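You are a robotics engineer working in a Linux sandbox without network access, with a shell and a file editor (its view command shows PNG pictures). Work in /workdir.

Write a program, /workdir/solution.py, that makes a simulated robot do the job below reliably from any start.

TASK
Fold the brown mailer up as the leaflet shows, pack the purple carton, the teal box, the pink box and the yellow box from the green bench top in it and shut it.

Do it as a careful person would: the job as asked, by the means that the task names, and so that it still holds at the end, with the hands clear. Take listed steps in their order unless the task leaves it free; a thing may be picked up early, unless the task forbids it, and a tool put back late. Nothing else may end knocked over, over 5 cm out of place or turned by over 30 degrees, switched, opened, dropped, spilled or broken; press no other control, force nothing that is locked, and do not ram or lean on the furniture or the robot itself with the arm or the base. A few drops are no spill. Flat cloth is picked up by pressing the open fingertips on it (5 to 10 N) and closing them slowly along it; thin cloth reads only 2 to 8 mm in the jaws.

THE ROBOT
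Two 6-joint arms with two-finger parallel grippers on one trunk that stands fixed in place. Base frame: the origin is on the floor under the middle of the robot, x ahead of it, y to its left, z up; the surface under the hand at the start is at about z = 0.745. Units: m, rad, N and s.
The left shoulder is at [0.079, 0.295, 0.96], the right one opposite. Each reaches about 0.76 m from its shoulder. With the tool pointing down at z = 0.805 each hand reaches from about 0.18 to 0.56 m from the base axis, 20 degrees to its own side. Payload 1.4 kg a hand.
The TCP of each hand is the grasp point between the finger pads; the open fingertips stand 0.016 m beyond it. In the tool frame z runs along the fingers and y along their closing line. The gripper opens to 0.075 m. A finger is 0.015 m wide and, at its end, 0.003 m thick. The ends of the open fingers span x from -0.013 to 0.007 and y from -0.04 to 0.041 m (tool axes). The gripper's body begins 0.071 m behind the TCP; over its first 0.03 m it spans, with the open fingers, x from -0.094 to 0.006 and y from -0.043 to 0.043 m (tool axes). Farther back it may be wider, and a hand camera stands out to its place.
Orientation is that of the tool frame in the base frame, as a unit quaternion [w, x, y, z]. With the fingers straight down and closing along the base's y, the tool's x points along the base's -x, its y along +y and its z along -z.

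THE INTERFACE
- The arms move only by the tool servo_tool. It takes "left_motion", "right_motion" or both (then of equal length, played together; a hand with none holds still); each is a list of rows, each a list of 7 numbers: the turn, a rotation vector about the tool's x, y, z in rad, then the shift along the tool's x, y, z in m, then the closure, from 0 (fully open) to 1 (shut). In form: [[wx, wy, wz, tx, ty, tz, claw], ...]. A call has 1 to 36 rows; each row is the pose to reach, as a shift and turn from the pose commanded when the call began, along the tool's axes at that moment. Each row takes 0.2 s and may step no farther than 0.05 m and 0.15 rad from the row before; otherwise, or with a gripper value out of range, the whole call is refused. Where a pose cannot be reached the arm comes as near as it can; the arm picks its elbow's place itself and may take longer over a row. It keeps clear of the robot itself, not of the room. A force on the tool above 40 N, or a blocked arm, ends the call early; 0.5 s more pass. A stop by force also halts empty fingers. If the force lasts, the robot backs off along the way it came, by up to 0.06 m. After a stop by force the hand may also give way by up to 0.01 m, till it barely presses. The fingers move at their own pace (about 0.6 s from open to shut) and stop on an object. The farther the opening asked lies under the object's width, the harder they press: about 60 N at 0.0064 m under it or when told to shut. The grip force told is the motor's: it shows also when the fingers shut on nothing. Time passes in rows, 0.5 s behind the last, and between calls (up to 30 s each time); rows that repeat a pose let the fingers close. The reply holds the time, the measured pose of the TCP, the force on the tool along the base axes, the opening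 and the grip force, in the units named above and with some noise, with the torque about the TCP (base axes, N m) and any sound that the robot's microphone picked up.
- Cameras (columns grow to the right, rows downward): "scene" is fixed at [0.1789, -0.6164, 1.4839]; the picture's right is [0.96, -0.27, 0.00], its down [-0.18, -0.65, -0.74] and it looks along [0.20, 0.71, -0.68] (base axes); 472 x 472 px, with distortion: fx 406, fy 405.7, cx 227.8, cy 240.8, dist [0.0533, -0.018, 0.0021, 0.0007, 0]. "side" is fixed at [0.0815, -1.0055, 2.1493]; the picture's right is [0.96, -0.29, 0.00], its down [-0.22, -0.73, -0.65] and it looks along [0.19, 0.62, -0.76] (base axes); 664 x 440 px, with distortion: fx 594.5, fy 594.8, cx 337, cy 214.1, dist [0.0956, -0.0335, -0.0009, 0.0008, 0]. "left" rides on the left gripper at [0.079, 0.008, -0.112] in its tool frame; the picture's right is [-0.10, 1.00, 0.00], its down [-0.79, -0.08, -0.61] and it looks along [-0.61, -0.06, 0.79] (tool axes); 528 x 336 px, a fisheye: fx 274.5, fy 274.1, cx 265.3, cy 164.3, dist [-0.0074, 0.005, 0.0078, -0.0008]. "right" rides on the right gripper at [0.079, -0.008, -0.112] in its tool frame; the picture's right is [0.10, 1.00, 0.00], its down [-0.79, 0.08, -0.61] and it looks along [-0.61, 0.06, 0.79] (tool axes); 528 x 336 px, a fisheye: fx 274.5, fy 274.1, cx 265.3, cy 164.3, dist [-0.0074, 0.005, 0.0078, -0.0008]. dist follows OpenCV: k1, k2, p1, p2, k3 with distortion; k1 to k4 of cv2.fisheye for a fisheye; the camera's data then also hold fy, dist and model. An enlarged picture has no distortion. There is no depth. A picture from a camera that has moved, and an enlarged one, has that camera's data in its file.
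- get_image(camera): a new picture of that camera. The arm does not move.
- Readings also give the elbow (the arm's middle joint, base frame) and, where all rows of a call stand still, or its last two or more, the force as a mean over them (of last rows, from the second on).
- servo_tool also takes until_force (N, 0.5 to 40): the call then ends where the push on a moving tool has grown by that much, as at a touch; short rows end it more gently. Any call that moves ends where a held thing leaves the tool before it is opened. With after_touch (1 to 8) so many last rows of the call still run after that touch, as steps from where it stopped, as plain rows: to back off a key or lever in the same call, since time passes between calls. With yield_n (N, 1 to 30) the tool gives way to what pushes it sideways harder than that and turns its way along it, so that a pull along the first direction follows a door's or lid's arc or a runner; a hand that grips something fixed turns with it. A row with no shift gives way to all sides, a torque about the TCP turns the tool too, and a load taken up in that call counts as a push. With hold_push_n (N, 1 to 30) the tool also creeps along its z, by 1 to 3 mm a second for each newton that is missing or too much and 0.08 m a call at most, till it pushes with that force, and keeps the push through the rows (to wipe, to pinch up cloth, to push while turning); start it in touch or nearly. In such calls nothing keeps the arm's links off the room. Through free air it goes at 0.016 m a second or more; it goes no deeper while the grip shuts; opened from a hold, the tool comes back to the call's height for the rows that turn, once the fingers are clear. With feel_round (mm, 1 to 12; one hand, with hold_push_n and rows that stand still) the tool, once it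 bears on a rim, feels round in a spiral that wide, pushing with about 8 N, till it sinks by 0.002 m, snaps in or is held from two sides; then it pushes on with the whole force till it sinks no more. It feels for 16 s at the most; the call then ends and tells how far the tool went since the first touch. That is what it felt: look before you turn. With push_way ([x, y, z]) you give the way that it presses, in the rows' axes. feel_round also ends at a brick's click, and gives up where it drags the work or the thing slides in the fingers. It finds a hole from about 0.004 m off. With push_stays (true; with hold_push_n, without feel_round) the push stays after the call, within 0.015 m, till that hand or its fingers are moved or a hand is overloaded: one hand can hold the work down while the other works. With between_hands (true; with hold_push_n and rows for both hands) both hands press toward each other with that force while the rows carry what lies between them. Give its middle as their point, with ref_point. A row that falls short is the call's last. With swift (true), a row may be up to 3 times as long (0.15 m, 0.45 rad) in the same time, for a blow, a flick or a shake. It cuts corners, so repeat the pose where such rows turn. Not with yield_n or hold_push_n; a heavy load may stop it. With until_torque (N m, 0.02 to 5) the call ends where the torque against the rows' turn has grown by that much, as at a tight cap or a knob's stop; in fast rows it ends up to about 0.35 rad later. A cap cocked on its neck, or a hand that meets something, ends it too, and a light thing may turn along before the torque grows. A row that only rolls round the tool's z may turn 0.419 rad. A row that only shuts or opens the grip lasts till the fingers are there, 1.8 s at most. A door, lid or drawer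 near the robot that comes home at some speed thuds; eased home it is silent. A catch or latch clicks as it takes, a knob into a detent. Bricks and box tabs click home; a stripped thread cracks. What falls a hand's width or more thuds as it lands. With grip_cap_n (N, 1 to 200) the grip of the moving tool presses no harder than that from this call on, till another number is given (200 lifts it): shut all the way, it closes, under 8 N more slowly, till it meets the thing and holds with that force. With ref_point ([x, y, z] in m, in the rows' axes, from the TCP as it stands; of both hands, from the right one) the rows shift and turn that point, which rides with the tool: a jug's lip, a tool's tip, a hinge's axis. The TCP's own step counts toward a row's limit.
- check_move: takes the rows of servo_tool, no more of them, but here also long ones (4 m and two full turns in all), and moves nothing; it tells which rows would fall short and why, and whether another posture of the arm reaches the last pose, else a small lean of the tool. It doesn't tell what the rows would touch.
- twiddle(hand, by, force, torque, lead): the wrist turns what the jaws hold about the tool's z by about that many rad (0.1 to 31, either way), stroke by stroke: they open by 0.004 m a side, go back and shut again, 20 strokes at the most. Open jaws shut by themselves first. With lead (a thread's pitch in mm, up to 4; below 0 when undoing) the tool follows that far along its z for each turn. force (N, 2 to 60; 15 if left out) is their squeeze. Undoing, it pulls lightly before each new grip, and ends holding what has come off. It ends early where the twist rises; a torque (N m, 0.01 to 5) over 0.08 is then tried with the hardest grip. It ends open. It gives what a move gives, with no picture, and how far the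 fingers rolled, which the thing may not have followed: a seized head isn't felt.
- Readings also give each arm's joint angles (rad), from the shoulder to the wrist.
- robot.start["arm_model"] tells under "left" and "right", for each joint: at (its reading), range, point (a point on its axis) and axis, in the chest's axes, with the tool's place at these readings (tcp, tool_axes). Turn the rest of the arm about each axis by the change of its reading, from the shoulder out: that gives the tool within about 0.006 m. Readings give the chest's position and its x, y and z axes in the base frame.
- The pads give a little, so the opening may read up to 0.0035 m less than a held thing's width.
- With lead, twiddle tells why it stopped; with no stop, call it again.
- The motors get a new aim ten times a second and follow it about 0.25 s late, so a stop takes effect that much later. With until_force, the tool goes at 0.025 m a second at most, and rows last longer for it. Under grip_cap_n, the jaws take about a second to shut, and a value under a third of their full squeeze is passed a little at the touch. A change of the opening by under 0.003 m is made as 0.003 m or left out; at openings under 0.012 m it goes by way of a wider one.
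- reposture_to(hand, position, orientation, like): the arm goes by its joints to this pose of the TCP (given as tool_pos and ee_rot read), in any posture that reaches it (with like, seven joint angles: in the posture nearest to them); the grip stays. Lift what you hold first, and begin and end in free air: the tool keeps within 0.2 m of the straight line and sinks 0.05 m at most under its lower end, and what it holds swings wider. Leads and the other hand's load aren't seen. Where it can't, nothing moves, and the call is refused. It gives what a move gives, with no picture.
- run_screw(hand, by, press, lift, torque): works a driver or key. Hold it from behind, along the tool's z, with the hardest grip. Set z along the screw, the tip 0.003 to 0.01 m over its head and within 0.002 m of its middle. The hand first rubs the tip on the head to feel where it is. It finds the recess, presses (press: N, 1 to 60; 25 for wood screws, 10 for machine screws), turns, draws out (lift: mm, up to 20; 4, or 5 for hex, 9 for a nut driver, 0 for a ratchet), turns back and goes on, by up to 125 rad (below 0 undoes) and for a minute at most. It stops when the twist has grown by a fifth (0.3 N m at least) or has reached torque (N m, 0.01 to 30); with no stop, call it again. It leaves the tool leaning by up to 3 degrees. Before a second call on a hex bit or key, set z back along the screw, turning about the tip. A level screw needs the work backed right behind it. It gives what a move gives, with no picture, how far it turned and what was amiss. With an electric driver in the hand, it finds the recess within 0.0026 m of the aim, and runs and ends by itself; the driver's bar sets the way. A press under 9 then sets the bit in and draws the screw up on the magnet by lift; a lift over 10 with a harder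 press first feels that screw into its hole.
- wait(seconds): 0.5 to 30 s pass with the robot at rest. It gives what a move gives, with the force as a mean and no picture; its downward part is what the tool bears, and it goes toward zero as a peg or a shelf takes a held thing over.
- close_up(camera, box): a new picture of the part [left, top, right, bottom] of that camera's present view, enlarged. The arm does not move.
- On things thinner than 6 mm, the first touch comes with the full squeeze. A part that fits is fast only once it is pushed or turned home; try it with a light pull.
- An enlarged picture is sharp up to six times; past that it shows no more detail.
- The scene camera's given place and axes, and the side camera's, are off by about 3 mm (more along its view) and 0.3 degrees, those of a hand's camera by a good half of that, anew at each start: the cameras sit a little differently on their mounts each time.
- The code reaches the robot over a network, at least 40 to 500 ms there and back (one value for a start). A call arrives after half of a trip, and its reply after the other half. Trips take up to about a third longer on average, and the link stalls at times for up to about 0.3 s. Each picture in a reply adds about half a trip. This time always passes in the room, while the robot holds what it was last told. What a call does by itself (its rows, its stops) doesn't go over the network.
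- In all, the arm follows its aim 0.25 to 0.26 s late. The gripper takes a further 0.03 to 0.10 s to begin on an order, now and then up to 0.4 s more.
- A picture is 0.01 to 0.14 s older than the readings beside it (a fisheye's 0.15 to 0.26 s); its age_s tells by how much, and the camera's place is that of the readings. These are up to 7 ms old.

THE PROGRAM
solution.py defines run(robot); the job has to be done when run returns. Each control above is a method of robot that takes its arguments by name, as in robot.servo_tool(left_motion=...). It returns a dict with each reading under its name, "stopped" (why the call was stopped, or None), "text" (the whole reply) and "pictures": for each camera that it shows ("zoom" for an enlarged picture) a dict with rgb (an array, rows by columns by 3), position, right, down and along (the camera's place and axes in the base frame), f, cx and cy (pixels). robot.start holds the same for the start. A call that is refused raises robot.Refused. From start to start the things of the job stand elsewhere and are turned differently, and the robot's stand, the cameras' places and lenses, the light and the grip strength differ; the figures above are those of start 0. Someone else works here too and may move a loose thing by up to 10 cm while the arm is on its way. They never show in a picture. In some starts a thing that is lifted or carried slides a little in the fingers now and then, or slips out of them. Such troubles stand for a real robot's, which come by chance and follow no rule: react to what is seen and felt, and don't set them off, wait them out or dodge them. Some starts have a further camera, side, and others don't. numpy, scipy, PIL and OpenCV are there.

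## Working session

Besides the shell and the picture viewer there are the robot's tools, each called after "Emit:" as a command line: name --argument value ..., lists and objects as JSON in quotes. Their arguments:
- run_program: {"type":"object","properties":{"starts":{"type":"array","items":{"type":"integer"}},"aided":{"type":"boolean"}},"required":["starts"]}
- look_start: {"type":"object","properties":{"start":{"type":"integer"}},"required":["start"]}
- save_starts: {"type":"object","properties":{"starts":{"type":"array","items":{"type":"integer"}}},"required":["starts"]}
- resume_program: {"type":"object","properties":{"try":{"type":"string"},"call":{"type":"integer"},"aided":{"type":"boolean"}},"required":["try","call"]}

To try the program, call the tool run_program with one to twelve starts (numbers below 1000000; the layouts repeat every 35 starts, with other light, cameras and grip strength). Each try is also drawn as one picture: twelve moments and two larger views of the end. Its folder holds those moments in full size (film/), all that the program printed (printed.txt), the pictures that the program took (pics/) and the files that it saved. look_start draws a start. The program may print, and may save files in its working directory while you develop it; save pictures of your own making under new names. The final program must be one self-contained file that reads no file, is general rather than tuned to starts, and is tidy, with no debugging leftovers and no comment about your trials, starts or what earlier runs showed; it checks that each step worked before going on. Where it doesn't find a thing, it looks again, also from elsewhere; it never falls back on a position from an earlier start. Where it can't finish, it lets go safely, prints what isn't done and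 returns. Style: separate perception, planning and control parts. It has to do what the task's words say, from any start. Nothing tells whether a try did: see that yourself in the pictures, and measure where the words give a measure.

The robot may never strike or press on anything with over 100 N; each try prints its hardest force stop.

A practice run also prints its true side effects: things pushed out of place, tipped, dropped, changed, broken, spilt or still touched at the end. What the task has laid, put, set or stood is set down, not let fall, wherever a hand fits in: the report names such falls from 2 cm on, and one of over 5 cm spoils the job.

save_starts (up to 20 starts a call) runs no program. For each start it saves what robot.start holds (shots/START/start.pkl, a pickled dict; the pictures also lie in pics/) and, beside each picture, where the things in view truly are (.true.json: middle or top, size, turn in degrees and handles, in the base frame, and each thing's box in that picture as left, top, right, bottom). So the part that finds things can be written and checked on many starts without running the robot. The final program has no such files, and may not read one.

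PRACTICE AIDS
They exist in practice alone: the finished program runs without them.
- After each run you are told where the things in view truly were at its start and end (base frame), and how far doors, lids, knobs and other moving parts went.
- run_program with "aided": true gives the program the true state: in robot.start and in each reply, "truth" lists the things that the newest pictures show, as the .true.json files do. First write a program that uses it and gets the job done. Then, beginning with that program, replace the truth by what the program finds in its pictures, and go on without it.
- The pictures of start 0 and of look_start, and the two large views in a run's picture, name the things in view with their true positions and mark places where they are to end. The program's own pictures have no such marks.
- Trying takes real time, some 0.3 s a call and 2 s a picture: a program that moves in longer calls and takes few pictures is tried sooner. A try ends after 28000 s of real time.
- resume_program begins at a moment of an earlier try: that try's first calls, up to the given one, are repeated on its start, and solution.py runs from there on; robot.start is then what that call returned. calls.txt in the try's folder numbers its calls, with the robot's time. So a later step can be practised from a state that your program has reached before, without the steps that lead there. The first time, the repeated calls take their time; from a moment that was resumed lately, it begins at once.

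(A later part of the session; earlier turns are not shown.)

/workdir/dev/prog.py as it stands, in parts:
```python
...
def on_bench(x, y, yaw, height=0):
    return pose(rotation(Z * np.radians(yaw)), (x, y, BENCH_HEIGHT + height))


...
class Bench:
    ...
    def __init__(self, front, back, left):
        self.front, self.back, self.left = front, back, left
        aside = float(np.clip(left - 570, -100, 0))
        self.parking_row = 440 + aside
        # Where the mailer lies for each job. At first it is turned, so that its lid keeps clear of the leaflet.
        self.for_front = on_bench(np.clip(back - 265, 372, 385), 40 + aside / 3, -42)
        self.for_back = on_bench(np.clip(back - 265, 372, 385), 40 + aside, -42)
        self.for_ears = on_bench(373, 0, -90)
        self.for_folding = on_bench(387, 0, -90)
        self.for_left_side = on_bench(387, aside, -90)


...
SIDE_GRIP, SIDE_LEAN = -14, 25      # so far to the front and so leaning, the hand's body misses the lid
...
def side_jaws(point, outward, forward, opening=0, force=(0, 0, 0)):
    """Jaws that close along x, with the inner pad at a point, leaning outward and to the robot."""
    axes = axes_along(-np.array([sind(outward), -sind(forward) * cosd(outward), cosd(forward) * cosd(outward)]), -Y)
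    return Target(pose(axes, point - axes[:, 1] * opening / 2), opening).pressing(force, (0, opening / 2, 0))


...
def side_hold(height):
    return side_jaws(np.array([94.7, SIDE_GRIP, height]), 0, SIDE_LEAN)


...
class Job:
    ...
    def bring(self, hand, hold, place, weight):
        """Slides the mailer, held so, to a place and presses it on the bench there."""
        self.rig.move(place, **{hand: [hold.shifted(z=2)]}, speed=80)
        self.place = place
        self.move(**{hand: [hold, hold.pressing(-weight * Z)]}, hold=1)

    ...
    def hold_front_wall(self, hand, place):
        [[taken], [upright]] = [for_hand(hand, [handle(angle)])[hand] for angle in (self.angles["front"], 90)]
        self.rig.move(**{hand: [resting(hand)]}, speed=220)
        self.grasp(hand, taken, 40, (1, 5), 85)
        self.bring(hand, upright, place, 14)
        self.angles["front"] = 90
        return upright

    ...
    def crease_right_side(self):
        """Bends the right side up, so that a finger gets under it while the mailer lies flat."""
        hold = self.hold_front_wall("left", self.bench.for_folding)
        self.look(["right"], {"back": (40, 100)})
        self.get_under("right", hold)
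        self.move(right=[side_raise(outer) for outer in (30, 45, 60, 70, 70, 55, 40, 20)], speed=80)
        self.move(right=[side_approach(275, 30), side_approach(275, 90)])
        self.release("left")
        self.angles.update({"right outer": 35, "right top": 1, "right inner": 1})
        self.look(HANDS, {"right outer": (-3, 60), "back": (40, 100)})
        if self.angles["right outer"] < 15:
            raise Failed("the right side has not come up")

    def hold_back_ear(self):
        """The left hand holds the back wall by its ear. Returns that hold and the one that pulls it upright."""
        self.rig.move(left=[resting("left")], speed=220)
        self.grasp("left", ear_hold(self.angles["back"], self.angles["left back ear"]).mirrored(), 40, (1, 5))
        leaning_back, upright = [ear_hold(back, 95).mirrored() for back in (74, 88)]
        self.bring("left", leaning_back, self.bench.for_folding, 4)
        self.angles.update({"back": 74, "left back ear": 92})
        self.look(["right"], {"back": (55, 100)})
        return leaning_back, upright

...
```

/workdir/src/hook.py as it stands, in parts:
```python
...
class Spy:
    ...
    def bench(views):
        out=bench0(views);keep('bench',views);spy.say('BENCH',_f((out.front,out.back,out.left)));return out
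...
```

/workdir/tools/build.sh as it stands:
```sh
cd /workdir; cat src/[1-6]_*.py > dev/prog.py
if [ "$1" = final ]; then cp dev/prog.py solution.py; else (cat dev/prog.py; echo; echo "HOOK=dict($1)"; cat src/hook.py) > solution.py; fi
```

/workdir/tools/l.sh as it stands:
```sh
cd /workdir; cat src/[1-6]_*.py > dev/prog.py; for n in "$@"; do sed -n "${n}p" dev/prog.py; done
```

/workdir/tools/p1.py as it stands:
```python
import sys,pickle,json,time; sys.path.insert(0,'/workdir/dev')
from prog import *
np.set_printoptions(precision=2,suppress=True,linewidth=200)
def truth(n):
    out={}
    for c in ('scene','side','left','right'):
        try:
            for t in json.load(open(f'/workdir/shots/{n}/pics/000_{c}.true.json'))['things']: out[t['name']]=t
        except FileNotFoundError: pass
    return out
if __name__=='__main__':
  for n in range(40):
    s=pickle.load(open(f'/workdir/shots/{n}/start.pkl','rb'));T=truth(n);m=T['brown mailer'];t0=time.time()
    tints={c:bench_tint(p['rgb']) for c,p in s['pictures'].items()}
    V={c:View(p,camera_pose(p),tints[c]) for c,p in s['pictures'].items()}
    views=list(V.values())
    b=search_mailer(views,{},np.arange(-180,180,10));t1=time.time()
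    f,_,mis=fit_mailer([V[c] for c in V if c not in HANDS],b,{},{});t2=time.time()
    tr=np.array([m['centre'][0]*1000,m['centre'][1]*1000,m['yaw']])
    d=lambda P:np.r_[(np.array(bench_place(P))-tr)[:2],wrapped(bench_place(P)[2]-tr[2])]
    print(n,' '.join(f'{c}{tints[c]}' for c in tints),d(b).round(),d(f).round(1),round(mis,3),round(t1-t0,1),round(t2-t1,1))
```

```bash
cd /workdir; cat > /tmp/e1.py <<'EOF'
import sys; sys.path.insert(0,'tools'); from ed import *
sub(2,'''        self.for_folding = on_bench(387, 0, -90)
        self.for_left_side = on_bench(387, aside, -90)
''','''        self.for_right_side = on_bench(395, 0, -90)
        self.for_left_side = on_bench(395, aside, -90)
        self.for_packing = on_bench(387, 0, -90)
''')
sub(6,'hold = self.hold_front_wall("left", self.bench.for_folding)','hold = self.hold_front_wall("left", self.bench.for_right_side)')
sub(6,'self.bring("left", leaning_back, self.bench.for_folding, 4)','self.bring("left", leaning_back, self.bench.for_right_side, 4)')
sub(6,'self.bench.for_folding','self.bench.for_packing',3)
sub(4,'return side_jaws(np.array([94.7, SIDE_GRIP, height]), 0, SIDE_LEAN)','return side_jaws(np.array([94.7, SIDE_GRIP, height]), 0, SIDE_LEAN - 5)')
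EOF
python3 /tmp/e1.py; grep -n for_folding src/*.py; sh tools/l.sh; timeout 550 python3 -u tools/dry2.py 0 21 2>&1 | cut -c1-160 | grep -v turn_back; sh tools/build.sh "fix=0"
```

```text
0 [52, 109, 159, 60, 132, 133, 160, 106] 306 [185. 675. 630.] piLyeLteRteLpuRpuL [ 280  440 -120] [530 440  15] [370 440  15] [ 450  440 -165] puLteLpiLyeL 
21 [53, 114, 111, 60, 132, 133, 174, 106] 293 [140. 630. 500.] piLyeLpuRpuLteRteL [320 370  15] [570 370  15] [ 410  370 -165] [ 490  370 -165] puLteLpiLyeL 
('near right j4', 'press_lid:2077/attempt:2004') 2 [(0.16, 0), (0.16, 21)]
('near right j4', 'attempt:2005/shut_lid:2008') 2 [(0.18, 0), (0.18, 21)]
('body right', 'pick:1585/transfer:1616') 1 [(-1.85, 21)]
```

Emit:
run_program --starts '[1,24,9,20,0,25,19,14]' --aided true

```text
start 1: the program ran to its end; ended at 953 s after 506 calls; force stops 1, the hardest at 40 N; side effects: none; picture: runs/075_start1/film.png
truly, at the start (base frame, m): brown mailer middle [0.339, 0.056, 0.746], turned -81.0 degrees; purple carton middle [0.51, -0.233, 0.759], turned 2.0 degrees; brown mailer inside top [0.343, 0.056, 0.748], turned -81.0 degrees; teal box middle [0.408, -0.24, 0.753], turned -2.0 degrees; pink box middle [0.496, 0.334, 0.753], turned 79.0 degrees; yellow box middle [0.388, 0.398, 0.753], turned 115.0 degrees; brown mailer right front ear middle [0.269, -0.079, 0.746], turned to -0.0 degrees (shut 90.0, open 0.0); brown mailer right outer wall middle [0.361, -0.075, 0.746], turned to -0.0 degrees (shut 90.0, open 0.0); brown mailer front wall middle [0.248, 0.04, 0.746], turned to 0.0 degrees (shut 90.0, open 0.0); brown mailer right wall top middle [0.367, -0.112, 0.746], turned to 0.0 degrees (shut 90.0, open 0.0); brown mailer right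 inner wall middle [0.373, -0.148, 0.746], turned to 0.0 degrees (shut 90.0, open 0.0); brown mailer left outer wall middle [0.318, 0.186, 0.746], turned to -0.0 degrees (shut 90.0, open 0.0); brown mailer left wall top middle [0.312, 0.223, 0.746], turned to 0.0 degrees (shut 90.0, open 0.0); brown mailer left front ear middle [0.229, 0.16, 0.746], turned to -0.0 degrees (shut 90.0, open 0.0); brown mailer right back ear middle [0.449, -0.049, 0.746], turned to 0.0 degrees (shut 90.0, open 0.0); brown mailer left inner wall middle [0.306, 0.259, 0.746], turned to 0.0 degrees (shut 90.0, open 0.0)
truly, at the end (base frame, m): brown mailer middle [0.394, 0.001, 0.746], turned -94.0 degrees; purple carton middle [0.274, 0.437, 0.759], turned 149.0 degrees; brown mailer inside top [0.398, 0.001, 0.748], turned -94.0 degrees; teal box middle [0.526, 0.442, 0.753], turned 105.0 degrees; pink box middle [0.446, 0.442, 0.753], turned 106.0 degrees; yellow box middle [0.365, 0.443, 0.753], turned 104.0 degrees; brown mailer left inner wall middle [0.407, 0.207, 0.748], turned to 0.6 degrees (shut 90.0, open 0.0); brown mailer left wall top middle [0.404, 0.171, 0.747], turned to 0.7 degrees (shut 90.0, open 0.0); brown mailer right wall top middle [0.385, -0.14, 0.803], turned to 28.1 degrees (shut 90.0, open 0.0); brown mailer left front ear middle [0.362, 0.097, 0.783], turned to 92.6 degrees (shut 90.0, open 0.0); brown mailer left lid wing middle [0.483, 0.108, 0.87], turned to 0.1 degrees (shut 90.0, open 0.0); brown mailer right inner wall middle [0.387, -0.111, 0.822], turned to 72.7 degrees (shut 90.0, open 0.0); brown mailer left outer wall middle [0.402, 0.133, 0.747], turned to 0.3 degrees (shut 90.0, open 0.0); brown mailer right lid wing middle [0.47, -0.116,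 0.87], turned to -1.3 degrees (shut 90.0, open 0.0); brown mailer right outer wall middle [0.387, -0.118, 0.773], turned to 51.6 degrees (shut 90.0, open 0.0); brown mailer left back ear middle [0.439, 0.094, 0.783], turned to 88.3 degrees (shut 90.0, open 0.0)
truly, parts that move: brown mailer right front ear turns from 90 (shut) to 0 (open) degrees: -0 at the start, -5.7 to 165 on the way, 88.7 at the end; brown mailer right outer wall turns from 90 (shut) to 0 (open) degrees: -0 at the start, -0 to 92.2 on the way, 51.6 at the end; brown mailer front wall turns from 90 (shut) to 0 (open) degrees: 0 at the start, 0 to 137.7 on the way, 82 at the end; brown mailer right wall top turns from 90 (shut) to 0 (open) degrees: 0 at the start, -4 to 77.5 on the way, 28.1 at the end; brown mailer right inner wall turns from 90 (shut) to 0 (open) degrees: 0 at the start, 0 to 122.4 on the way, 72.7 at the end; brown mailer left outer wall turns from 90 (shut) to 0 (open) degrees: -0 at the start, -0 to 4.6 on the way, 0.3 at the end; brown mailer left wall top turns from 90 (shut) to 0 (open) degrees: 0 at the start, -0.1 to 1.5 on the way, 0.7 at the end; brown mailer left front ear turns from 90 (shut) to 0 (open) degrees: -0 at the start, -5.7 to 166.6 on the way, 92.6 at the end
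Trying again: the right side wall has sprung back.
Trying again: the right side wall has sprung back.
Trying again: an arm fell short.
Trying again: the right side wall has sprung back.
Stopped in roll the side walls in: the right side wall is not locked

start 24: the program ran to its end; ended at 1422 s after 630 calls; force stops 0; side effects: none; picture: runs/075_start24/film.png
truly, at the start (base frame, m): brown mailer middle [0.458, -0.006, 0.746], turned -87.0 degrees; purple carton middle [0.341, -0.218, 0.759], turned -82.0 degrees; brown mailer inside top [0.462, -0.006, 0.748], turned -87.0 degrees; teal box middle [0.63, -0.205, 0.753], turned -29.0 degrees; pink box middle [0.526, 0.39, 0.753], turned -1.0 degrees; yellow box middle [0.625, 0.235, 0.753], turned 108.0 degrees; brown mailer right front ear middle [0.373, -0.132, 0.746], turned to -0.0 degrees (shut 90.0, open 0.0); brown mailer front wall middle [0.366, -0.011, 0.746], turned to 0.0 degrees (shut 90.0, open 0.0); brown mailer right outer wall middle [0.465, -0.139, 0.746], turned to -0.0 degrees (shut 90.0, open 0.0); brown mailer right wall top middle [0.467, -0.176, 0.746], turned to 0.0 degrees (shut 90.0, open 0.0); brown mailer left front ear middle [0.36, 0.11, 0.746], turned to -0.0 degrees (shut 90.0, open 0.0); brown mailer right inner wall middle [0.469, -0.213, 0.746], turned to 0.0 degrees (shut 90.0, open 0.0); brown mailer left outer wall middle [0.451, 0.126, 0.746], turned to -0.0 degrees (shut 90.0, open 0.0); brown mailer right back ear middle [0.556, -0.123, 0.746], turned to 0.0 degrees (shut 90.0, open 0.0); brown mailer back wall middle [0.551, -0.001, 0.746], turned to -0.0 degrees (shut 90.0, open 0.0); brown mailer left inner wall middle [0.447, 0.2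, 0.746], turned to 0.0 degrees (shut 90.0, open 0.0)
truly, at the end (base frame, m): brown mailer middle [0.423, -0.075, 0.746], turned -95.0 degrees; purple carton middle [0.466, -0.076, 0.762], turned 175.0 degrees; brown mailer inside top [0.427, -0.075, 0.748], turned -95.0 degrees; teal box middle [0.405, -0.076, 0.756], turned -97.0 degrees; pink box middle [0.409, -0.033, 0.756], turned -98.0 degrees; yellow box middle [0.402, -0.124, 0.756], turned 82.0 degrees; brown mailer right wall top middle [0.415, -0.17, 0.815], turned to 75.5 degrees (shut 90.0, open 0.0); brown mailer right lid wing middle [0.413, -0.157, 0.831], turned to 100.8 degrees (shut 90.0, open 0.0); brown mailer right front ear middle [0.382, -0.167, 0.779], turned to 89.6 degrees (shut 90.0, open 0.0); brown mailer right outer wall middle [0.414, -0.173, 0.781], turned to 89.8 degrees (shut 90.0, open 0.0); brown mailer right inner wall middle [0.415, -0.166, 0.783], turned to 103.7 degrees (shut 90.0, open 0.0); brown mailer right back ear middle [0.447, -0.172, 0.779], turned to 89.6 degrees (shut 90.0, open 0.0); brown mailer tuck flap middle [0.362, -0.07, 0.878], turned to 53.1 degrees (shut 90.0, open 0.0); brown mailer lid middle [0.436, -0.076, 0.85], turned to 50.8 degrees (shut 90.0, open 0.0); brown mailer front wall middle [0.364, -0.07, 0.78], turned to 90.7 degrees (shut 90.0, open 0.0); brown mailer left wall top middle [0.431, 0.02, 0.815], turned to 84.9 degrees (shut 90.0, open 0.0)
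truly, parts that move: brown mailer right front ear turns from 90 (shut) to 0 (open) degrees: -0 at the start, -6.9 to 157 on the way, 89.6 at the end; brown mailer front wall turns from 90 (shut) to 0 (open) degrees: 0 at the start, 0 to 138.3 on the way, 90.7 at the end; brown mailer right outer wall turns from 90 (shut) to 0 (open) degrees: -0 at the start, -0 to 91.4 on the way, 89.8 at the end; brown mailer right wall top turns from 90 (shut) to 0 (open) degrees: 0 at the start, 0 to 80.2 on the way, 75.5 at the end; brown mailer left front ear turns from 90 (shut) to 0 (open) degrees: -0 at the start, -6.9 to 162.2 on the way, 89.5 at the end; brown mailer right inner wall turns from 90 (shut) to 0 (open) degrees: 0 at the start, 0 to 110.8 on the way, 103.7 at the end; brown mailer left outer wall turns from 90 (shut) to 0 (open) degrees: -0 at the start, -0 to 90.4 on the way, 89.6 at the end; brown mailer right back ear turns from 90 (shut) to 0 (open) degrees: 0 at the start, -1 to 148.8 on the way, 89.6 at the end
Trying again: stopped in row 6 (right hand): the arm was blocked (hand on something outside); the commanded pose is now the measured one.
Trying again: the left wing is not folded.
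Trying again: the left wing is not folded.
Trying again: the left wing is not folded.
Stopped in fold the lid's flaps and shut it: the lid is not shut

start 9: the program ran to its end; ended at 836 s after 398 calls; force stops 0; side effects: post box left side is still touched; picture: runs/075_start9/film.png
truly, at the start (base frame, m): brown mailer middle [0.444, -0.113, 0.746], turned -103.0 degrees; purple carton middle [0.503, -0.398, 0.759], turned -50.0 degrees; brown mailer inside top [0.448, -0.114, 0.748], turned -103.0 degrees; teal box middle [0.624, -0.368, 0.753], turned -21.0 degrees; pink box middle [0.431, 0.31, 0.753], turned 16.0 degrees; yellow box middle [0.422, 0.194, 0.753], turned -173.0 degrees; brown mailer left front ear middle [0.382, 0.026, 0.746], turned to -0.0 degrees (shut 90.0, open 0.0); brown mailer left wall top middle [0.482, 0.053, 0.746], turned to 0.0 degrees (shut 90.0, open 0.0); brown mailer left outer wall middle [0.474, 0.016, 0.746], turned to -0.0 degrees (shut 90.0, open 0.0); brown mailer left inner wall middle [0.491, 0.088, 0.746], turned to 0.0 degrees (shut 90.0, open 0.0); brown mailer front wall middle [0.354, -0.092, 0.746], turned to 0.0 degrees (shut 90.0, open 0.0); brown mailer left back ear middle [0.561, -0.015, 0.746], turned to 0.0 degrees (shut 90.0, open 0.0); brown mailer right inner wall middle [0.398, -0.314, 0.746], turned to 0.0 degrees (shut 90.0, open 0.0); brown mailer right front ear middle [0.328, -0.211, 0.746], turned to -0.0 degrees (shut 90.0, open 0.0); brown mailer right wall top middle [0.406, -0.278, 0.746], turned to 0.0 degrees (shut 90.0, open 0.0); brown mailer back wall middle [0.535, -0.134, 0.746], turned to -0.0 degrees (shut 90.0, open 0.0)
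truly, at the end (base frame, m): brown mailer middle [0.281, -0.144, 0.805], turned 13.0 degrees; purple carton middle [0.333, 0.357, 0.759], turned -76.0 degrees; brown mailer inside top [0.281, -0.142, 0.801], turned 13.0 degrees; teal box middle [0.583, 0.358, 0.753], turned 104.0 degrees; pink box middle [0.426, 0.356, 0.753], turned -90.0 degrees; yellow box middle [0.508, 0.36, 0.753], turned -74.0 degrees; brown mailer front wall middle [0.265, -0.12, 0.865], turned to 91.1 degrees (shut 90.0, open 0.0); brown mailer left front ear middle [0.177, -0.138, 0.824], turned to 89.5 degrees (shut 90.0, open 0.0); brown mailer left inner wall middle [0.184, -0.129, 0.793], turned to 101.0 degrees (shut 90.0, open 0.0); brown mailer left outer wall middle [0.178, -0.132, 0.792], turned to 89.7 degrees (shut 90.0, open 0.0); brown mailer right outer wall middle [0.393, -0.094, 0.828], turned to 44.0 degrees (shut 90.0, open 0.0); brown mailer right back ear middle [0.369, -0.086, 0.791], turned to 88.4 degrees (shut 90.0, open 0.0); brown mailer back wall middle [0.281, -0.102, 0.749], turned to 88.2 degrees (shut 90.0, open 0.0); brown mailer left wall top middle [0.173, -0.098, 0.796], turned to 78.2 degrees (shut 90.0, open 0.0); brown mailer tuck flap middle [0.243, 0.072, 0.74], turned to 0.7 degrees (shut 90.0, open 0.0); brown mailer right wall top middle [0.411, -0.063, 0.835], turned to 38.8 degrees (shut 90.0, open 0.0)
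truly, parts that move: brown mailer left front ear turns from 90 (shut) to 0 (open) degrees: -0 at the start, -5.3 to 154.2 on the way, 89.5 at the end; brown mailer left wall top turns from 90 (shut) to 0 (open) degrees: 0 at the start, 0 to 83.4 on the way, 78.2 at the end; brown mailer left outer wall turns from 90 (shut) to 0 (open) degrees: -0 at the start, -0.2 to 91.1 on the way, 89.7 at the end; brown mailer left inner wall turns from 90 (shut) to 0 (open) degrees: 0 at the start, 0 to 111.7 on the way, 101 at the end; brown mailer front wall turns from 90 (shut) to 0 (open) degrees: 0 at the start, -0.1 to 137.5 on the way, 91.1 at the end; brown mailer left back ear turns from 90 (shut) to 0 (open) degrees: 0 at the start, -3.2 to 154 on the way, 89.5 at the end; brown mailer right inner wall turns from 90 (shut) to 0 (open) degrees: 0 at the start, 0 to 112 on the way, 64 at the end; brown mailer right front ear turns from 90 (shut) to 0 (open) degrees: -0 at the start, -5.3 to 159.1 on the way, 88.5 at the end
Stopped in pack the boxes: the right hand has missed its hold

start 20: the program ran to its end; ended at 1252 s after 615 calls; force stops 0; side effects: none; picture: runs/075_start20/film.png
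truly, at the start (base frame, m): brown mailer middle [0.465, 0.114, 0.746], turned -84.0 degrees; purple carton middle [0.407, -0.202, 0.759], turned 76.0 degrees; brown mailer inside top [0.469, 0.114, 0.748], turned -84.0 degrees; teal box middle [0.658, -0.095, 0.753], turned -136.0 degrees; pink box middle [0.584, 0.352, 0.753], turned -18.0 degrees; yellow box middle [0.467, 0.416, 0.753], turned 24.0 degrees; brown mailer right front ear middle [0.385, -0.016, 0.746], turned to -0.0 degrees (shut 90.0, open 0.0); brown mailer right wall top middle [0.481, -0.055, 0.746], turned to 0.0 degrees (shut 90.0, open 0.0); brown mailer right inner wall middle [0.485, -0.092, 0.746], turned to 0.0 degrees (shut 90.0, open 0.0); brown mailer right outer wall middle [0.478, -0.018, 0.746], turned to -0.0 degrees (shut 90.0, open 0.0); brown mailer front wall middle [0.372, 0.105, 0.746], turned to 0.0 degrees (shut 90.0, open 0.0); brown mailer right back ear middle [0.568, 0.002, 0.746], turned to 0.0 degrees (shut 90.0, open 0.0); brown mailer left front ear middle [0.361, 0.226, 0.746], turned to -0.0 degrees (shut 90.0, open 0.0); brown mailer left inner wall middle [0.444, 0.32, 0.746], turned to 0.0 degrees (shut 90.0, open 0.0); brown mailer back wall middle [0.557, 0.123, 0.746], turned to -0.0 degrees (shut 90.0, open 0.0); brown mailer left wall top middle [0.448, 0.283, 0.746], turned to 0.0 degrees (shut 90.0, open 0.0)
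truly, at the end (base frame, m): brown mailer middle [0.433, -0.076, 0.746], turned -95.0 degrees; purple carton middle [0.477, -0.076, 0.762], turned -5.0 degrees; brown mailer inside top [0.437, -0.076, 0.748], turned -95.0 degrees; teal box middle [0.418, -0.076, 0.756], turned -95.0 degrees; pink box middle [0.426, -0.032, 0.756], turned -96.0 degrees; yellow box middle [0.416, -0.126, 0.756], turned 83.0 degrees; brown mailer right wall top middle [0.426, -0.17, 0.815], turned to 76.1 degrees (shut 90.0, open 0.0); brown mailer right lid wing middle [0.424, -0.158, 0.831], turned to 100.5 degrees (shut 90.0, open 0.0); brown mailer right outer wall middle [0.425, -0.174, 0.781], turned to 89.8 degrees (shut 90.0, open 0.0); brown mailer right inner wall middle [0.426, -0.167, 0.783], turned to 103.1 degrees (shut 90.0, open 0.0); brown mailer tuck flap middle [0.372, -0.071, 0.878], turned to 51.0 degrees (shut 90.0, open 0.0); brown mailer lid middle [0.446, -0.077, 0.85], turned to 51.3 degrees (shut 90.0, open 0.0); brown mailer front wall middle [0.375, -0.071, 0.78], turned to 90.7 degrees (shut 90.0, open 0.0); brown mailer left wall top middle [0.441, 0.019, 0.815], turned to 83.8 degrees (shut 90.0, open 0.0); brown mailer left front ear middle [0.409, 0.022, 0.779], turned to 89.5 degrees (shut 90.0, open 0.0); brown mailer left lid wing middle [0.438, 0.005, 0.831], turned to 103.4 degrees (shut 90.0, open 0.0)
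truly, parts that move: brown mailer right front ear turns from 90 (shut) to 0 (open) degrees: -0 at the start, -4.9 to 160.8 on the way, 89.6 at the end; brown mailer right wall top turns from 90 (shut) to 0 (open) degrees: 0 at the start, 0 to 80.2 on the way, 76.1 at the end; brown mailer right inner wall turns from 90 (shut) to 0 (open) degrees: 0 at the start, 0 to 110.7 on the way, 103.1 at the end; brown mailer right outer wall turns from 90 (shut) to 0 (open) degrees: -0 at the start, -0 to 91.3 on the way, 89.8 at the end; brown mailer front wall turns from 90 (shut) to 0 (open) degrees: 0 at the start, 0 to 137.2 on the way, 90.7 at the end; brown mailer right back ear turns from 90 (shut) to 0 (open) degrees: 0 at the start, -1 to 149.3 on the way, 89.6 at the end; brown mailer left front ear turns from 90 (shut) to 0 (open) degrees: -0 at the start, -4.9 to 159.7 on the way, 89.5 at the end; brown mailer left inner wall turns from 90 (shut) to 0 (open) degrees: 0 at the start, 0 to 110.7 on the way, 95.6 at the end
Trying again: the purple carton is not in the jaws.
Trying again: the left wing is not folded.
Trying again: the left wing is not folded.
Trying again: the left wing is not folded.
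Stopped in fold the lid's flaps and shut it: the lid is not shut

start 0: the program ran to its end; ended at 838 s after 470 calls; force stops 0; side effects: none; picture: runs/075_start0/film.png
truly, at the start (base frame, m): brown mailer middle [0.436, 0.137, 0.746], turned 158.0 degrees; purple carton middle [0.554, -0.167, 0.759], turned 34.0 degrees; brown mailer inside top [0.435, 0.133, 0.748], turned 158.0 degrees; teal box middle [0.269, -0.225, 0.753], turned 92.0 degrees; pink box middle [0.279, 0.354, 0.753], turned -42.0 degrees; yellow box middle [0.543, 0.309, 0.753], turned 91.0 degrees; brown mailer right lid wing middle [0.262, 0.008, 0.746], turned to 0.0 degrees (shut 90.0, open 0.0); brown mailer tuck flap middle [0.333, -0.115, 0.746], turned to -0.0 degrees (shut 90.0, open 0.0); brown mailer lid middle [0.366, -0.034, 0.746], turned to -0.0 degrees (shut 90.0, open 0.0); brown mailer right outer wall middle [0.314, 0.187, 0.746], turned to -0.0 degrees (shut 90.0, open 0.0); brown mailer right wall top middle [0.279, 0.201, 0.746], turned to 0.0 degrees (shut 90.0, open 0.0); brown mailer right front ear middle [0.359, 0.268, 0.746], turned to -0.0 degrees (shut 90.0, open 0.0); brown mailer right back ear middle [0.289, 0.098, 0.746], turned to 0.0 degrees (shut 90.0, open 0.0); brown mailer right inner wall middle [0.245, 0.215, 0.746], turned to 0.0 degrees (shut 90.0, open 0.0); brown mailer back wall middle [0.401, 0.051, 0.746], turned to -0.0 degrees (shut 90.0, open 0.0); brown mailer front wall middle [0.471, 0.223, 0.746], turned to 0.0 degrees (shut 90.0, open 0.0)
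truly, at the end (base frame, m): brown mailer middle [0.394, 0.026, 0.746], turned -92.0 degrees; purple carton middle [0.29, 0.45, 0.759], turned 149.0 degrees; brown mailer inside top [0.398, 0.026, 0.748], turned -92.0 degrees; teal box middle [0.544, 0.448, 0.753], turned -76.0 degrees; pink box middle [0.381, 0.449, 0.753], turned -77.0 degrees; yellow box middle [0.462, 0.449, 0.753], turned 103.0 degrees; brown mailer left lid wing middle [0.462, 0.136, 0.872], turned to -0.7 degrees (shut 90.0, open 0.0); brown mailer left wall top middle [0.397, 0.121, 0.815], turned to 81.8 degrees (shut 90.0, open 0.0); brown mailer left front ear middle [0.363, 0.122, 0.78], turned to 89.5 degrees (shut 90.0, open 0.0); brown mailer left outer wall middle [0.397, 0.124, 0.781], turned to 89.6 degrees (shut 90.0, open 0.0); brown mailer left inner wall middle [0.397, 0.117, 0.782], turned to 97.5 degrees (shut 90.0, open 0.0); brown mailer right inner wall middle [0.389, -0.111, 0.824], turned to 50.6 degrees (shut 90.0, open 0.0); brown mailer right wall top middle [0.389, -0.127, 0.792], turned to 31.8 degrees (shut 90.0, open 0.0); brown mailer left back ear middle [0.431, 0.12, 0.78], turned to 89.5 degrees (shut 90.0, open 0.0); brown mailer right lid wing middle [0.454, -0.089, 0.872], turned to -0.3 degrees (shut 90.0, open 0.0); brown mailer right outer wall middle [0.39, -0.099, 0.767], turned to 37.8 degrees (shut 90.0, open 0.0)
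truly, parts that move: brown mailer right lid wing turns from 90 (shut) to 0 (open) degrees: 0 at the start, -0.4 to 1.3 on the way, -0.3 at the end; brown mailer tuck flap turns from 90 (shut) to 0 (open) degrees: -0 at the start, -0 to 0.3 on the way, 0.2 at the end; brown mailer lid turns from 90 (shut) to 0 (open) degrees: -0 at the start, -0.9 to 0.2 on the way, -0.4 at the end; brown mailer right outer wall turns from 90 (shut) to 0 (open) degrees: -0 at the start, -0 to 91.5 on the way, 37.8 at the end; brown mailer right wall top turns from 90 (shut) to 0 (open) degrees: 0 at the start, 0 to 76.7 on the way, 31.8 at the end; brown mailer right front ear turns from 90 (shut) to 0 (open) degrees: -0 at the start, -8.6 to 157.9 on the way, 86.6 at the end; brown mailer right back ear turns from 90 (shut) to 0 (open) degrees: 0 at the start, -1.1 to 153.3 on the way, 88.3 at the end; brown mailer right inner wall turns from 90 (shut) to 0 (open) degrees: 0 at the start, -0.1 to 112.1 on the way, 50.6 at the end
Stopped in pack the boxes: the right hand has missed its hold

start 25: the program ran to its end; ended at 1260 s after 628 calls; force stops 1, the hardest at 40 N; side effects: none; picture: runs/075_start25/film.png
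truly, at the start (base frame, m): brown mailer middle [0.355, 0.199, 0.746], turned -163.0 degrees; purple carton middle [0.537, -0.166, 0.759], turned -20.0 degrees; brown mailer inside top [0.356, 0.196, 0.748], turned -163.0 degrees; teal box middle [0.204, -0.155, 0.753], turned 143.0 degrees; pink box middle [0.234, 0.367, 0.753], turned -16.0 degrees; yellow box middle [0.338, 0.476, 0.753], turned 75.0 degrees; brown mailer right lid wing middle [0.301, -0.01, 0.746], turned to 0.0 degrees (shut 90.0, open 0.0); brown mailer front wall middle [0.328, 0.288, 0.746], turned to 0.0 degrees (shut 90.0, open 0.0); brown mailer right back ear middle [0.266, 0.076, 0.746], turned to 0.0 degrees (shut 90.0, open 0.0); brown mailer right front ear middle [0.212, 0.252, 0.746], turned to -0.0 degrees (shut 90.0, open 0.0); brown mailer right outer wall middle [0.228, 0.161, 0.746], turned to -0.0 degrees (shut 90.0, open 0.0); brown mailer lid middle [0.409, 0.023, 0.746], turned to -0.0 degrees (shut 90.0, open 0.0); brown mailer back wall middle [0.382, 0.11, 0.746], turned to -0.0 degrees (shut 90.0, open 0.0); brown mailer right wall top middle [0.193, 0.15, 0.746], turned to -0.0 degrees (shut 90.0, open 0.0); brown mailer left front ear middle [0.444, 0.322, 0.746], turned to -0.0 degrees (shut 90.0, open 0.0); brown mailer right inner wall middle [0.157, 0.139, 0.746], turned to -0.0 degrees (shut 90.0, open 0.0)
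truly, at the end (base frame, m): brown mailer middle [0.444, -0.009, 0.746], turned -102.0 degrees; purple carton middle [0.479, -0.016, 0.762], turned 166.0 degrees; brown mailer inside top [0.447, -0.01, 0.748], turned -102.0 degrees; teal box middle [0.42, -0.006, 0.756], turned 79.0 degrees; pink box middle [0.435, 0.036, 0.756], turned -100.0 degrees; yellow box middle [0.417, -0.05, 0.756], turned 77.0 degrees; brown mailer right wall top middle [0.411, -0.162, 0.787], turned to 41.5 degrees (shut 90.0, open 0.0); brown mailer right inner wall middle [0.416, -0.139, 0.812], turned to 64.5 degrees (shut 90.0, open 0.0); brown mailer right lid wing middle [0.481, -0.132, 0.872], turned to 0.2 degrees (shut 90.0, open 0.0); brown mailer right outer wall middle [0.417, -0.134, 0.765], turned to 32.8 degrees (shut 90.0, open 0.0); brown mailer left front ear middle [0.431, 0.091, 0.78], turned to 89.5 degrees (shut 90.0, open 0.0); brown mailer left wall top middle [0.463, 0.084, 0.815], turned to 78.4 degrees (shut 90.0, open 0.0); brown mailer right front ear middle [0.391, -0.095, 0.78], turned to 91.4 degrees (shut 90.0, open 0.0); brown mailer left outer wall middle [0.464, 0.087, 0.781], turned to 89.7 degrees (shut 90.0, open 0.0); brown mailer left lid wing middle [0.528, 0.087, 0.872], turned to -0.2 degrees (shut 90.0, open 0.0); brown mailer left inner wall middle [0.463, 0.08, 0.782], turned to 100.8 degrees (shut 90.0, open 0.0)
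truly, parts that move: brown mailer right lid wing turns from 90 (shut) to 0 (open) degrees: 0 at the start, 0 to 1.2 on the way, 0.2 at the end; brown mailer front wall turns from 90 (shut) to 0 (open) degrees: 0 at the start, 0 to 138.4 on the way, 89 at the end; brown mailer right back ear turns from 90 (shut) to 0 (open) degrees: 0 at the start, -1.2 to 153.3 on the way, 91.5 at the end; brown mailer right front ear turns from 90 (shut) to 0 (open) degrees: -0 at the start, -7.1 to 161.4 on the way, 91.4 at the end; brown mailer right outer wall turns from 90 (shut) to 0 (open) degrees: -0 at the start, -0 to 91.7 on the way, 32.8 at the end; brown mailer lid turns from 90 (shut) to 0 (open) degrees: -0 at the start, -0.7 to 0.7 on the way, -0.4 at the end; brown mailer back wall turns from 90 (shut) to 0 (open) degrees: -0 at the start, -0.4 to 136.7 on the way, 88.6 at the end; brown mailer right wall top turns from 90 (shut) to 0 (open) degrees: -0 at the start, -0 to 76.3 on the way, 41.5 at the end
Trying again: the pink box is not in the jaws.
Trying again: the right hand has missed its hold.
Trying again: the right hand has missed its hold.
Trying again: the right hand has missed its hold.
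Trying again: the right hand has missed its hold.
Stopped in fold the lid's flaps and shut it: the lid is not shut

start 19: the program ran to its end; ended at 1026 s after 550 calls; force stops 1, the hardest at 40 N; side effects: post box is still touched; picture: runs/075_start19/film.png
truly, at the start (base frame, m): brown mailer middle [0.434, -0.046, 0.746], turned -60.0 degrees; purple carton middle [0.734, -0.324, 0.759], turned -156.0 degrees; brown mailer inside top [0.438, -0.044, 0.748], turned -60.0 degrees; teal box middle [0.646, -0.239, 0.753], turned -98.0 degrees; pink box middle [0.555, 0.272, 0.753], turned -33.0 degrees; yellow box middle [0.373, 0.295, 0.753], turned 22.0 degrees; brown mailer left wall top middle [0.35, 0.102, 0.746], turned to 0.0 degrees (shut 90.0, open 0.0); brown mailer left inner wall middle [0.332, 0.133, 0.746], turned to 0.0 degrees (shut 90.0, open 0.0); brown mailer left outer wall middle [0.368, 0.069, 0.746], turned to -0.0 degrees (shut 90.0, open 0.0); brown mailer left front ear middle [0.294, 0.014, 0.746], turned to -0.0 degrees (shut 90.0, open 0.0); brown mailer left back ear middle [0.453, 0.105, 0.746], turned to 0.0 degrees (shut 90.0, open 0.0); brown mailer front wall middle [0.354, -0.092, 0.746], turned to 0.0 degrees (shut 90.0, open 0.0); brown mailer right front ear middle [0.415, -0.197, 0.746], turned to -0.0 degrees (shut 90.0, open 0.0); brown mailer back wall middle [0.515, 0.001, 0.746], turned to -0.0 degrees (shut 90.0, open 0.0); brown mailer left lid wing middle [0.539, 0.143, 0.746], turned to 0.0 degrees (shut 90.0, open 0.0); brown mailer right outer wall middle [0.5, -0.161, 0.746], turned to -0.0 degrees (shut 90.0, open 0.0)
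truly, at the end (base frame, m): brown mailer middle [0.188, -0.213, 0.761], turned -90.0 degrees; purple carton middle [0.248, -0.211, 0.744], turned 111.0 degrees; brown mailer inside top [0.191, -0.213, 0.758], turned -90.0 degrees; teal box middle [0.436, -0.084, 0.753], turned -147.0 degrees; pink box middle [0.512, 0.36, 0.753], turned -78.0 degrees; yellow box middle [0.431, 0.363, 0.753], turned 103.0 degrees; brown mailer right inner wall middle [0.253, -0.323, 0.795], turned to 63.3 degrees (shut 90.0, open 0.0); brown mailer right wall top middle [0.238, -0.354, 0.787], turned to 41.9 degrees (shut 90.0, open 0.0); brown mailer right front ear middle [0.202, -0.309, 0.804], turned to 88.4 degrees (shut 90.0, open 0.0); brown mailer right lid wing middle [0.326, -0.326, 0.768], turned to 0.2 degrees (shut 90.0, open 0.0); brown mailer right outer wall middle [0.212, -0.333, 0.773], turned to 50.9 degrees (shut 90.0, open 0.0); brown mailer front wall middle [0.191, -0.213, 0.829], turned to 90.8 degrees (shut 90.0, open 0.0); brown mailer right back ear middle [0.231, -0.309, 0.747], turned to 88.4 degrees (shut 90.0, open 0.0); brown mailer tuck flap middle [0.403, -0.213, 0.809], turned to 0.0 degrees (shut 90.0, open 0.0); brown mailer lid middle [0.326, -0.213, 0.768], turned to -0.5 degrees (shut 90.0, open 0.0); brown mailer back wall middle [0.245, -0.213, 0.725], turned to 91.1 degrees (shut 90.0, open 0.0)
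truly, parts that move: brown mailer left wall top turns from 90 (shut) to 0 (open) degrees: 0 at the start, 0 to 85.6 on the way, 77.9 at the end; brown mailer left inner wall turns from 90 (shut) to 0 (open) degrees: 0 at the start, 0 to 112.4 on the way, 101.4 at the end; brown mailer left outer wall turns from 90 (shut) to 0 (open) degrees: -0 at the start, -0 to 90.8 on the way, 89.7 at the end; brown mailer left front ear turns from 90 (shut) to 0 (open) degrees: -0 at the start, -6.7 to 158.9 on the way, 89.5 at the end; brown mailer left back ear turns from 90 (shut) to 0 (open) degrees: 0 at the start, -3.1 to 148.7 on the way, 89.5 at the end; brown mailer front wall turns from 90 (shut) to 0 (open) degrees: 0 at the start, 0 to 138.2 on the way, 90.8 at the end; brown mailer right front ear turns from 90 (shut) to 0 (open) degrees: -0 at the start, -6.7 to 161.4 on the way, 88.4 at the end; brown mailer back wall turns from 90 (shut) to 0 (open) degrees: -0 at the start, -0.4 to 137.9 on the way, 91.1 at the end
Trying again: the yellow box is not in the jaws.
Trying again: stopped in row 4 (right hand): the force on the tool passed its limit at 40 N (the readings are from after the stop); the commanded pose is now the measured one.
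Trying again: a pose is out of reach.
Trying again: a pose is out of reach.
Trying again: a pose is out of reach.
Trying again: a pose is out of reach.
Trying again: a pose is out of reach.
Stopped in pack the boxes: the teal box is not in the mailer

start 14: the program ran to its end; ended at 850 s after 407 calls; force stops 0; side effects: none; picture: runs/075_start14/film.png
truly, at the start (base frame, m): brown mailer middle [0.421, -0.035, 0.746], turned -95.0 degrees; purple carton middle [0.645, -0.241, 0.759], turned -104.0 degrees; brown mailer inside top [0.425, -0.035, 0.748], turned -95.0 degrees; teal box middle [0.679, -0.337, 0.753], turned 113.0 degrees; pink box middle [0.689, 0.142, 0.753], turned -81.0 degrees; yellow box middle [0.687, 0.26, 0.753], turned 175.0 degrees; brown mailer right inner wall middle [0.404, -0.241, 0.746], turned to 0.0 degrees (shut 90.0, open 0.0); brown mailer left inner wall middle [0.438, 0.171, 0.746], turned to 0.0 degrees (shut 90.0, open 0.0); brown mailer right wall top middle [0.407, -0.204, 0.746], turned to 0.0 degrees (shut 90.0, open 0.0); brown mailer right front ear middle [0.32, -0.149, 0.746], turned to -0.0 degrees (shut 90.0, open 0.0); brown mailer left wall top middle [0.435, 0.134, 0.746], turned to 0.0 degrees (shut 90.0, open 0.0); brown mailer left front ear middle [0.34, 0.093, 0.746], turned to -0.0 degrees (shut 90.0, open 0.0); brown mailer right outer wall middle [0.41, -0.167, 0.746], turned to -0.0 degrees (shut 90.0, open 0.0); brown mailer left outer wall middle [0.432, 0.097, 0.746], turned to -0.0 degrees (shut 90.0, open 0.0)
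truly, at the end (base frame, m): brown mailer middle [0.409, -0.059, 0.746], turned -89.0 degrees; purple carton middle [0.34, 0.417, 0.759], turned -77.0 degrees; brown mailer inside top [0.413, -0.059, 0.748], turned -89.0 degrees; teal box middle [0.587, 0.415, 0.753], turned 105.0 degrees; pink box middle [0.514, 0.418, 0.753], turned -77.0 degrees; yellow box middle [0.432, 0.417, 0.753], turned -76.0 degrees; brown mailer right wall top middle [0.412, -0.203, 0.8], turned to 41.3 degrees (shut 90.0, open 0.0); brown mailer right inner wall middle [0.411, -0.173, 0.819], turned to 63.9 degrees (shut 90.0, open 0.0); brown mailer right lid wing middle [0.475, -0.17, 0.872], turned to -0.3 degrees (shut 90.0, open 0.0); brown mailer right outer wall middle [0.411, -0.18, 0.772], turned to 47.7 degrees (shut 90.0, open 0.0); brown mailer right front ear middle [0.377, -0.154, 0.78], turned to 90.3 degrees (shut 90.0, open 0.0); brown mailer right back ear middle [0.445, -0.153, 0.78], turned to 90.2 degrees (shut 90.0, open 0.0); brown mailer left lid wing middle [0.471, 0.054, 0.872], turned to -0.5 degrees (shut 90.0, open 0.0); brown mailer left wall top middle [0.407, 0.036, 0.815], turned to 81.9 degrees (shut 90.0, open 0.0); brown mailer left front ear middle [0.374, 0.035, 0.78], turned to 89.5 degrees (shut 90.0, open 0.0); brown mailer left outer wall middle [0.407, 0.04, 0.781], turned to 89.6 degrees (shut 90.0, open 0.0)
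truly, parts that move: brown mailer right inner wall turns from 90 (shut) to 0 (open) degrees: 0 at the start, 0 to 110.9 on the way, 63.9 at the end; brown mailer left inner wall turns from 90 (shut) to 0 (open) degrees: 0 at the start, -0.1 to 110.6 on the way, 97.2 at the end; brown mailer right wall top turns from 90 (shut) to 0 (open) degrees: 0 at the start, 0 to 78.7 on the way, 41.3 at the end; brown mailer right front ear turns from 90 (shut) to 0 (open) degrees: -0 at the start, -6.2 to 159.5 on the way, 90.3 at the end; brown mailer left wall top turns from 90 (shut) to 0 (open) degrees: 0 at the start, 0 to 84.6 on the way, 81.9 at the end; brown mailer left front ear turns from 90 (shut) to 0 (open) degrees: -0 at the start, -6.2 to 162.4 on the way, 89.5 at the end; brown mailer right outer wall turns from 90 (shut) to 0 (open) degrees: -0 at the start, -0 to 91.6 on the way, 47.7 at the end; brown mailer left outer wall turns from 90 (shut) to 0 (open) degrees: -0 at the start, -0 to 90.8 on the way, 89.6 at the end
Stopped in pack the boxes: the right hand has met something
```

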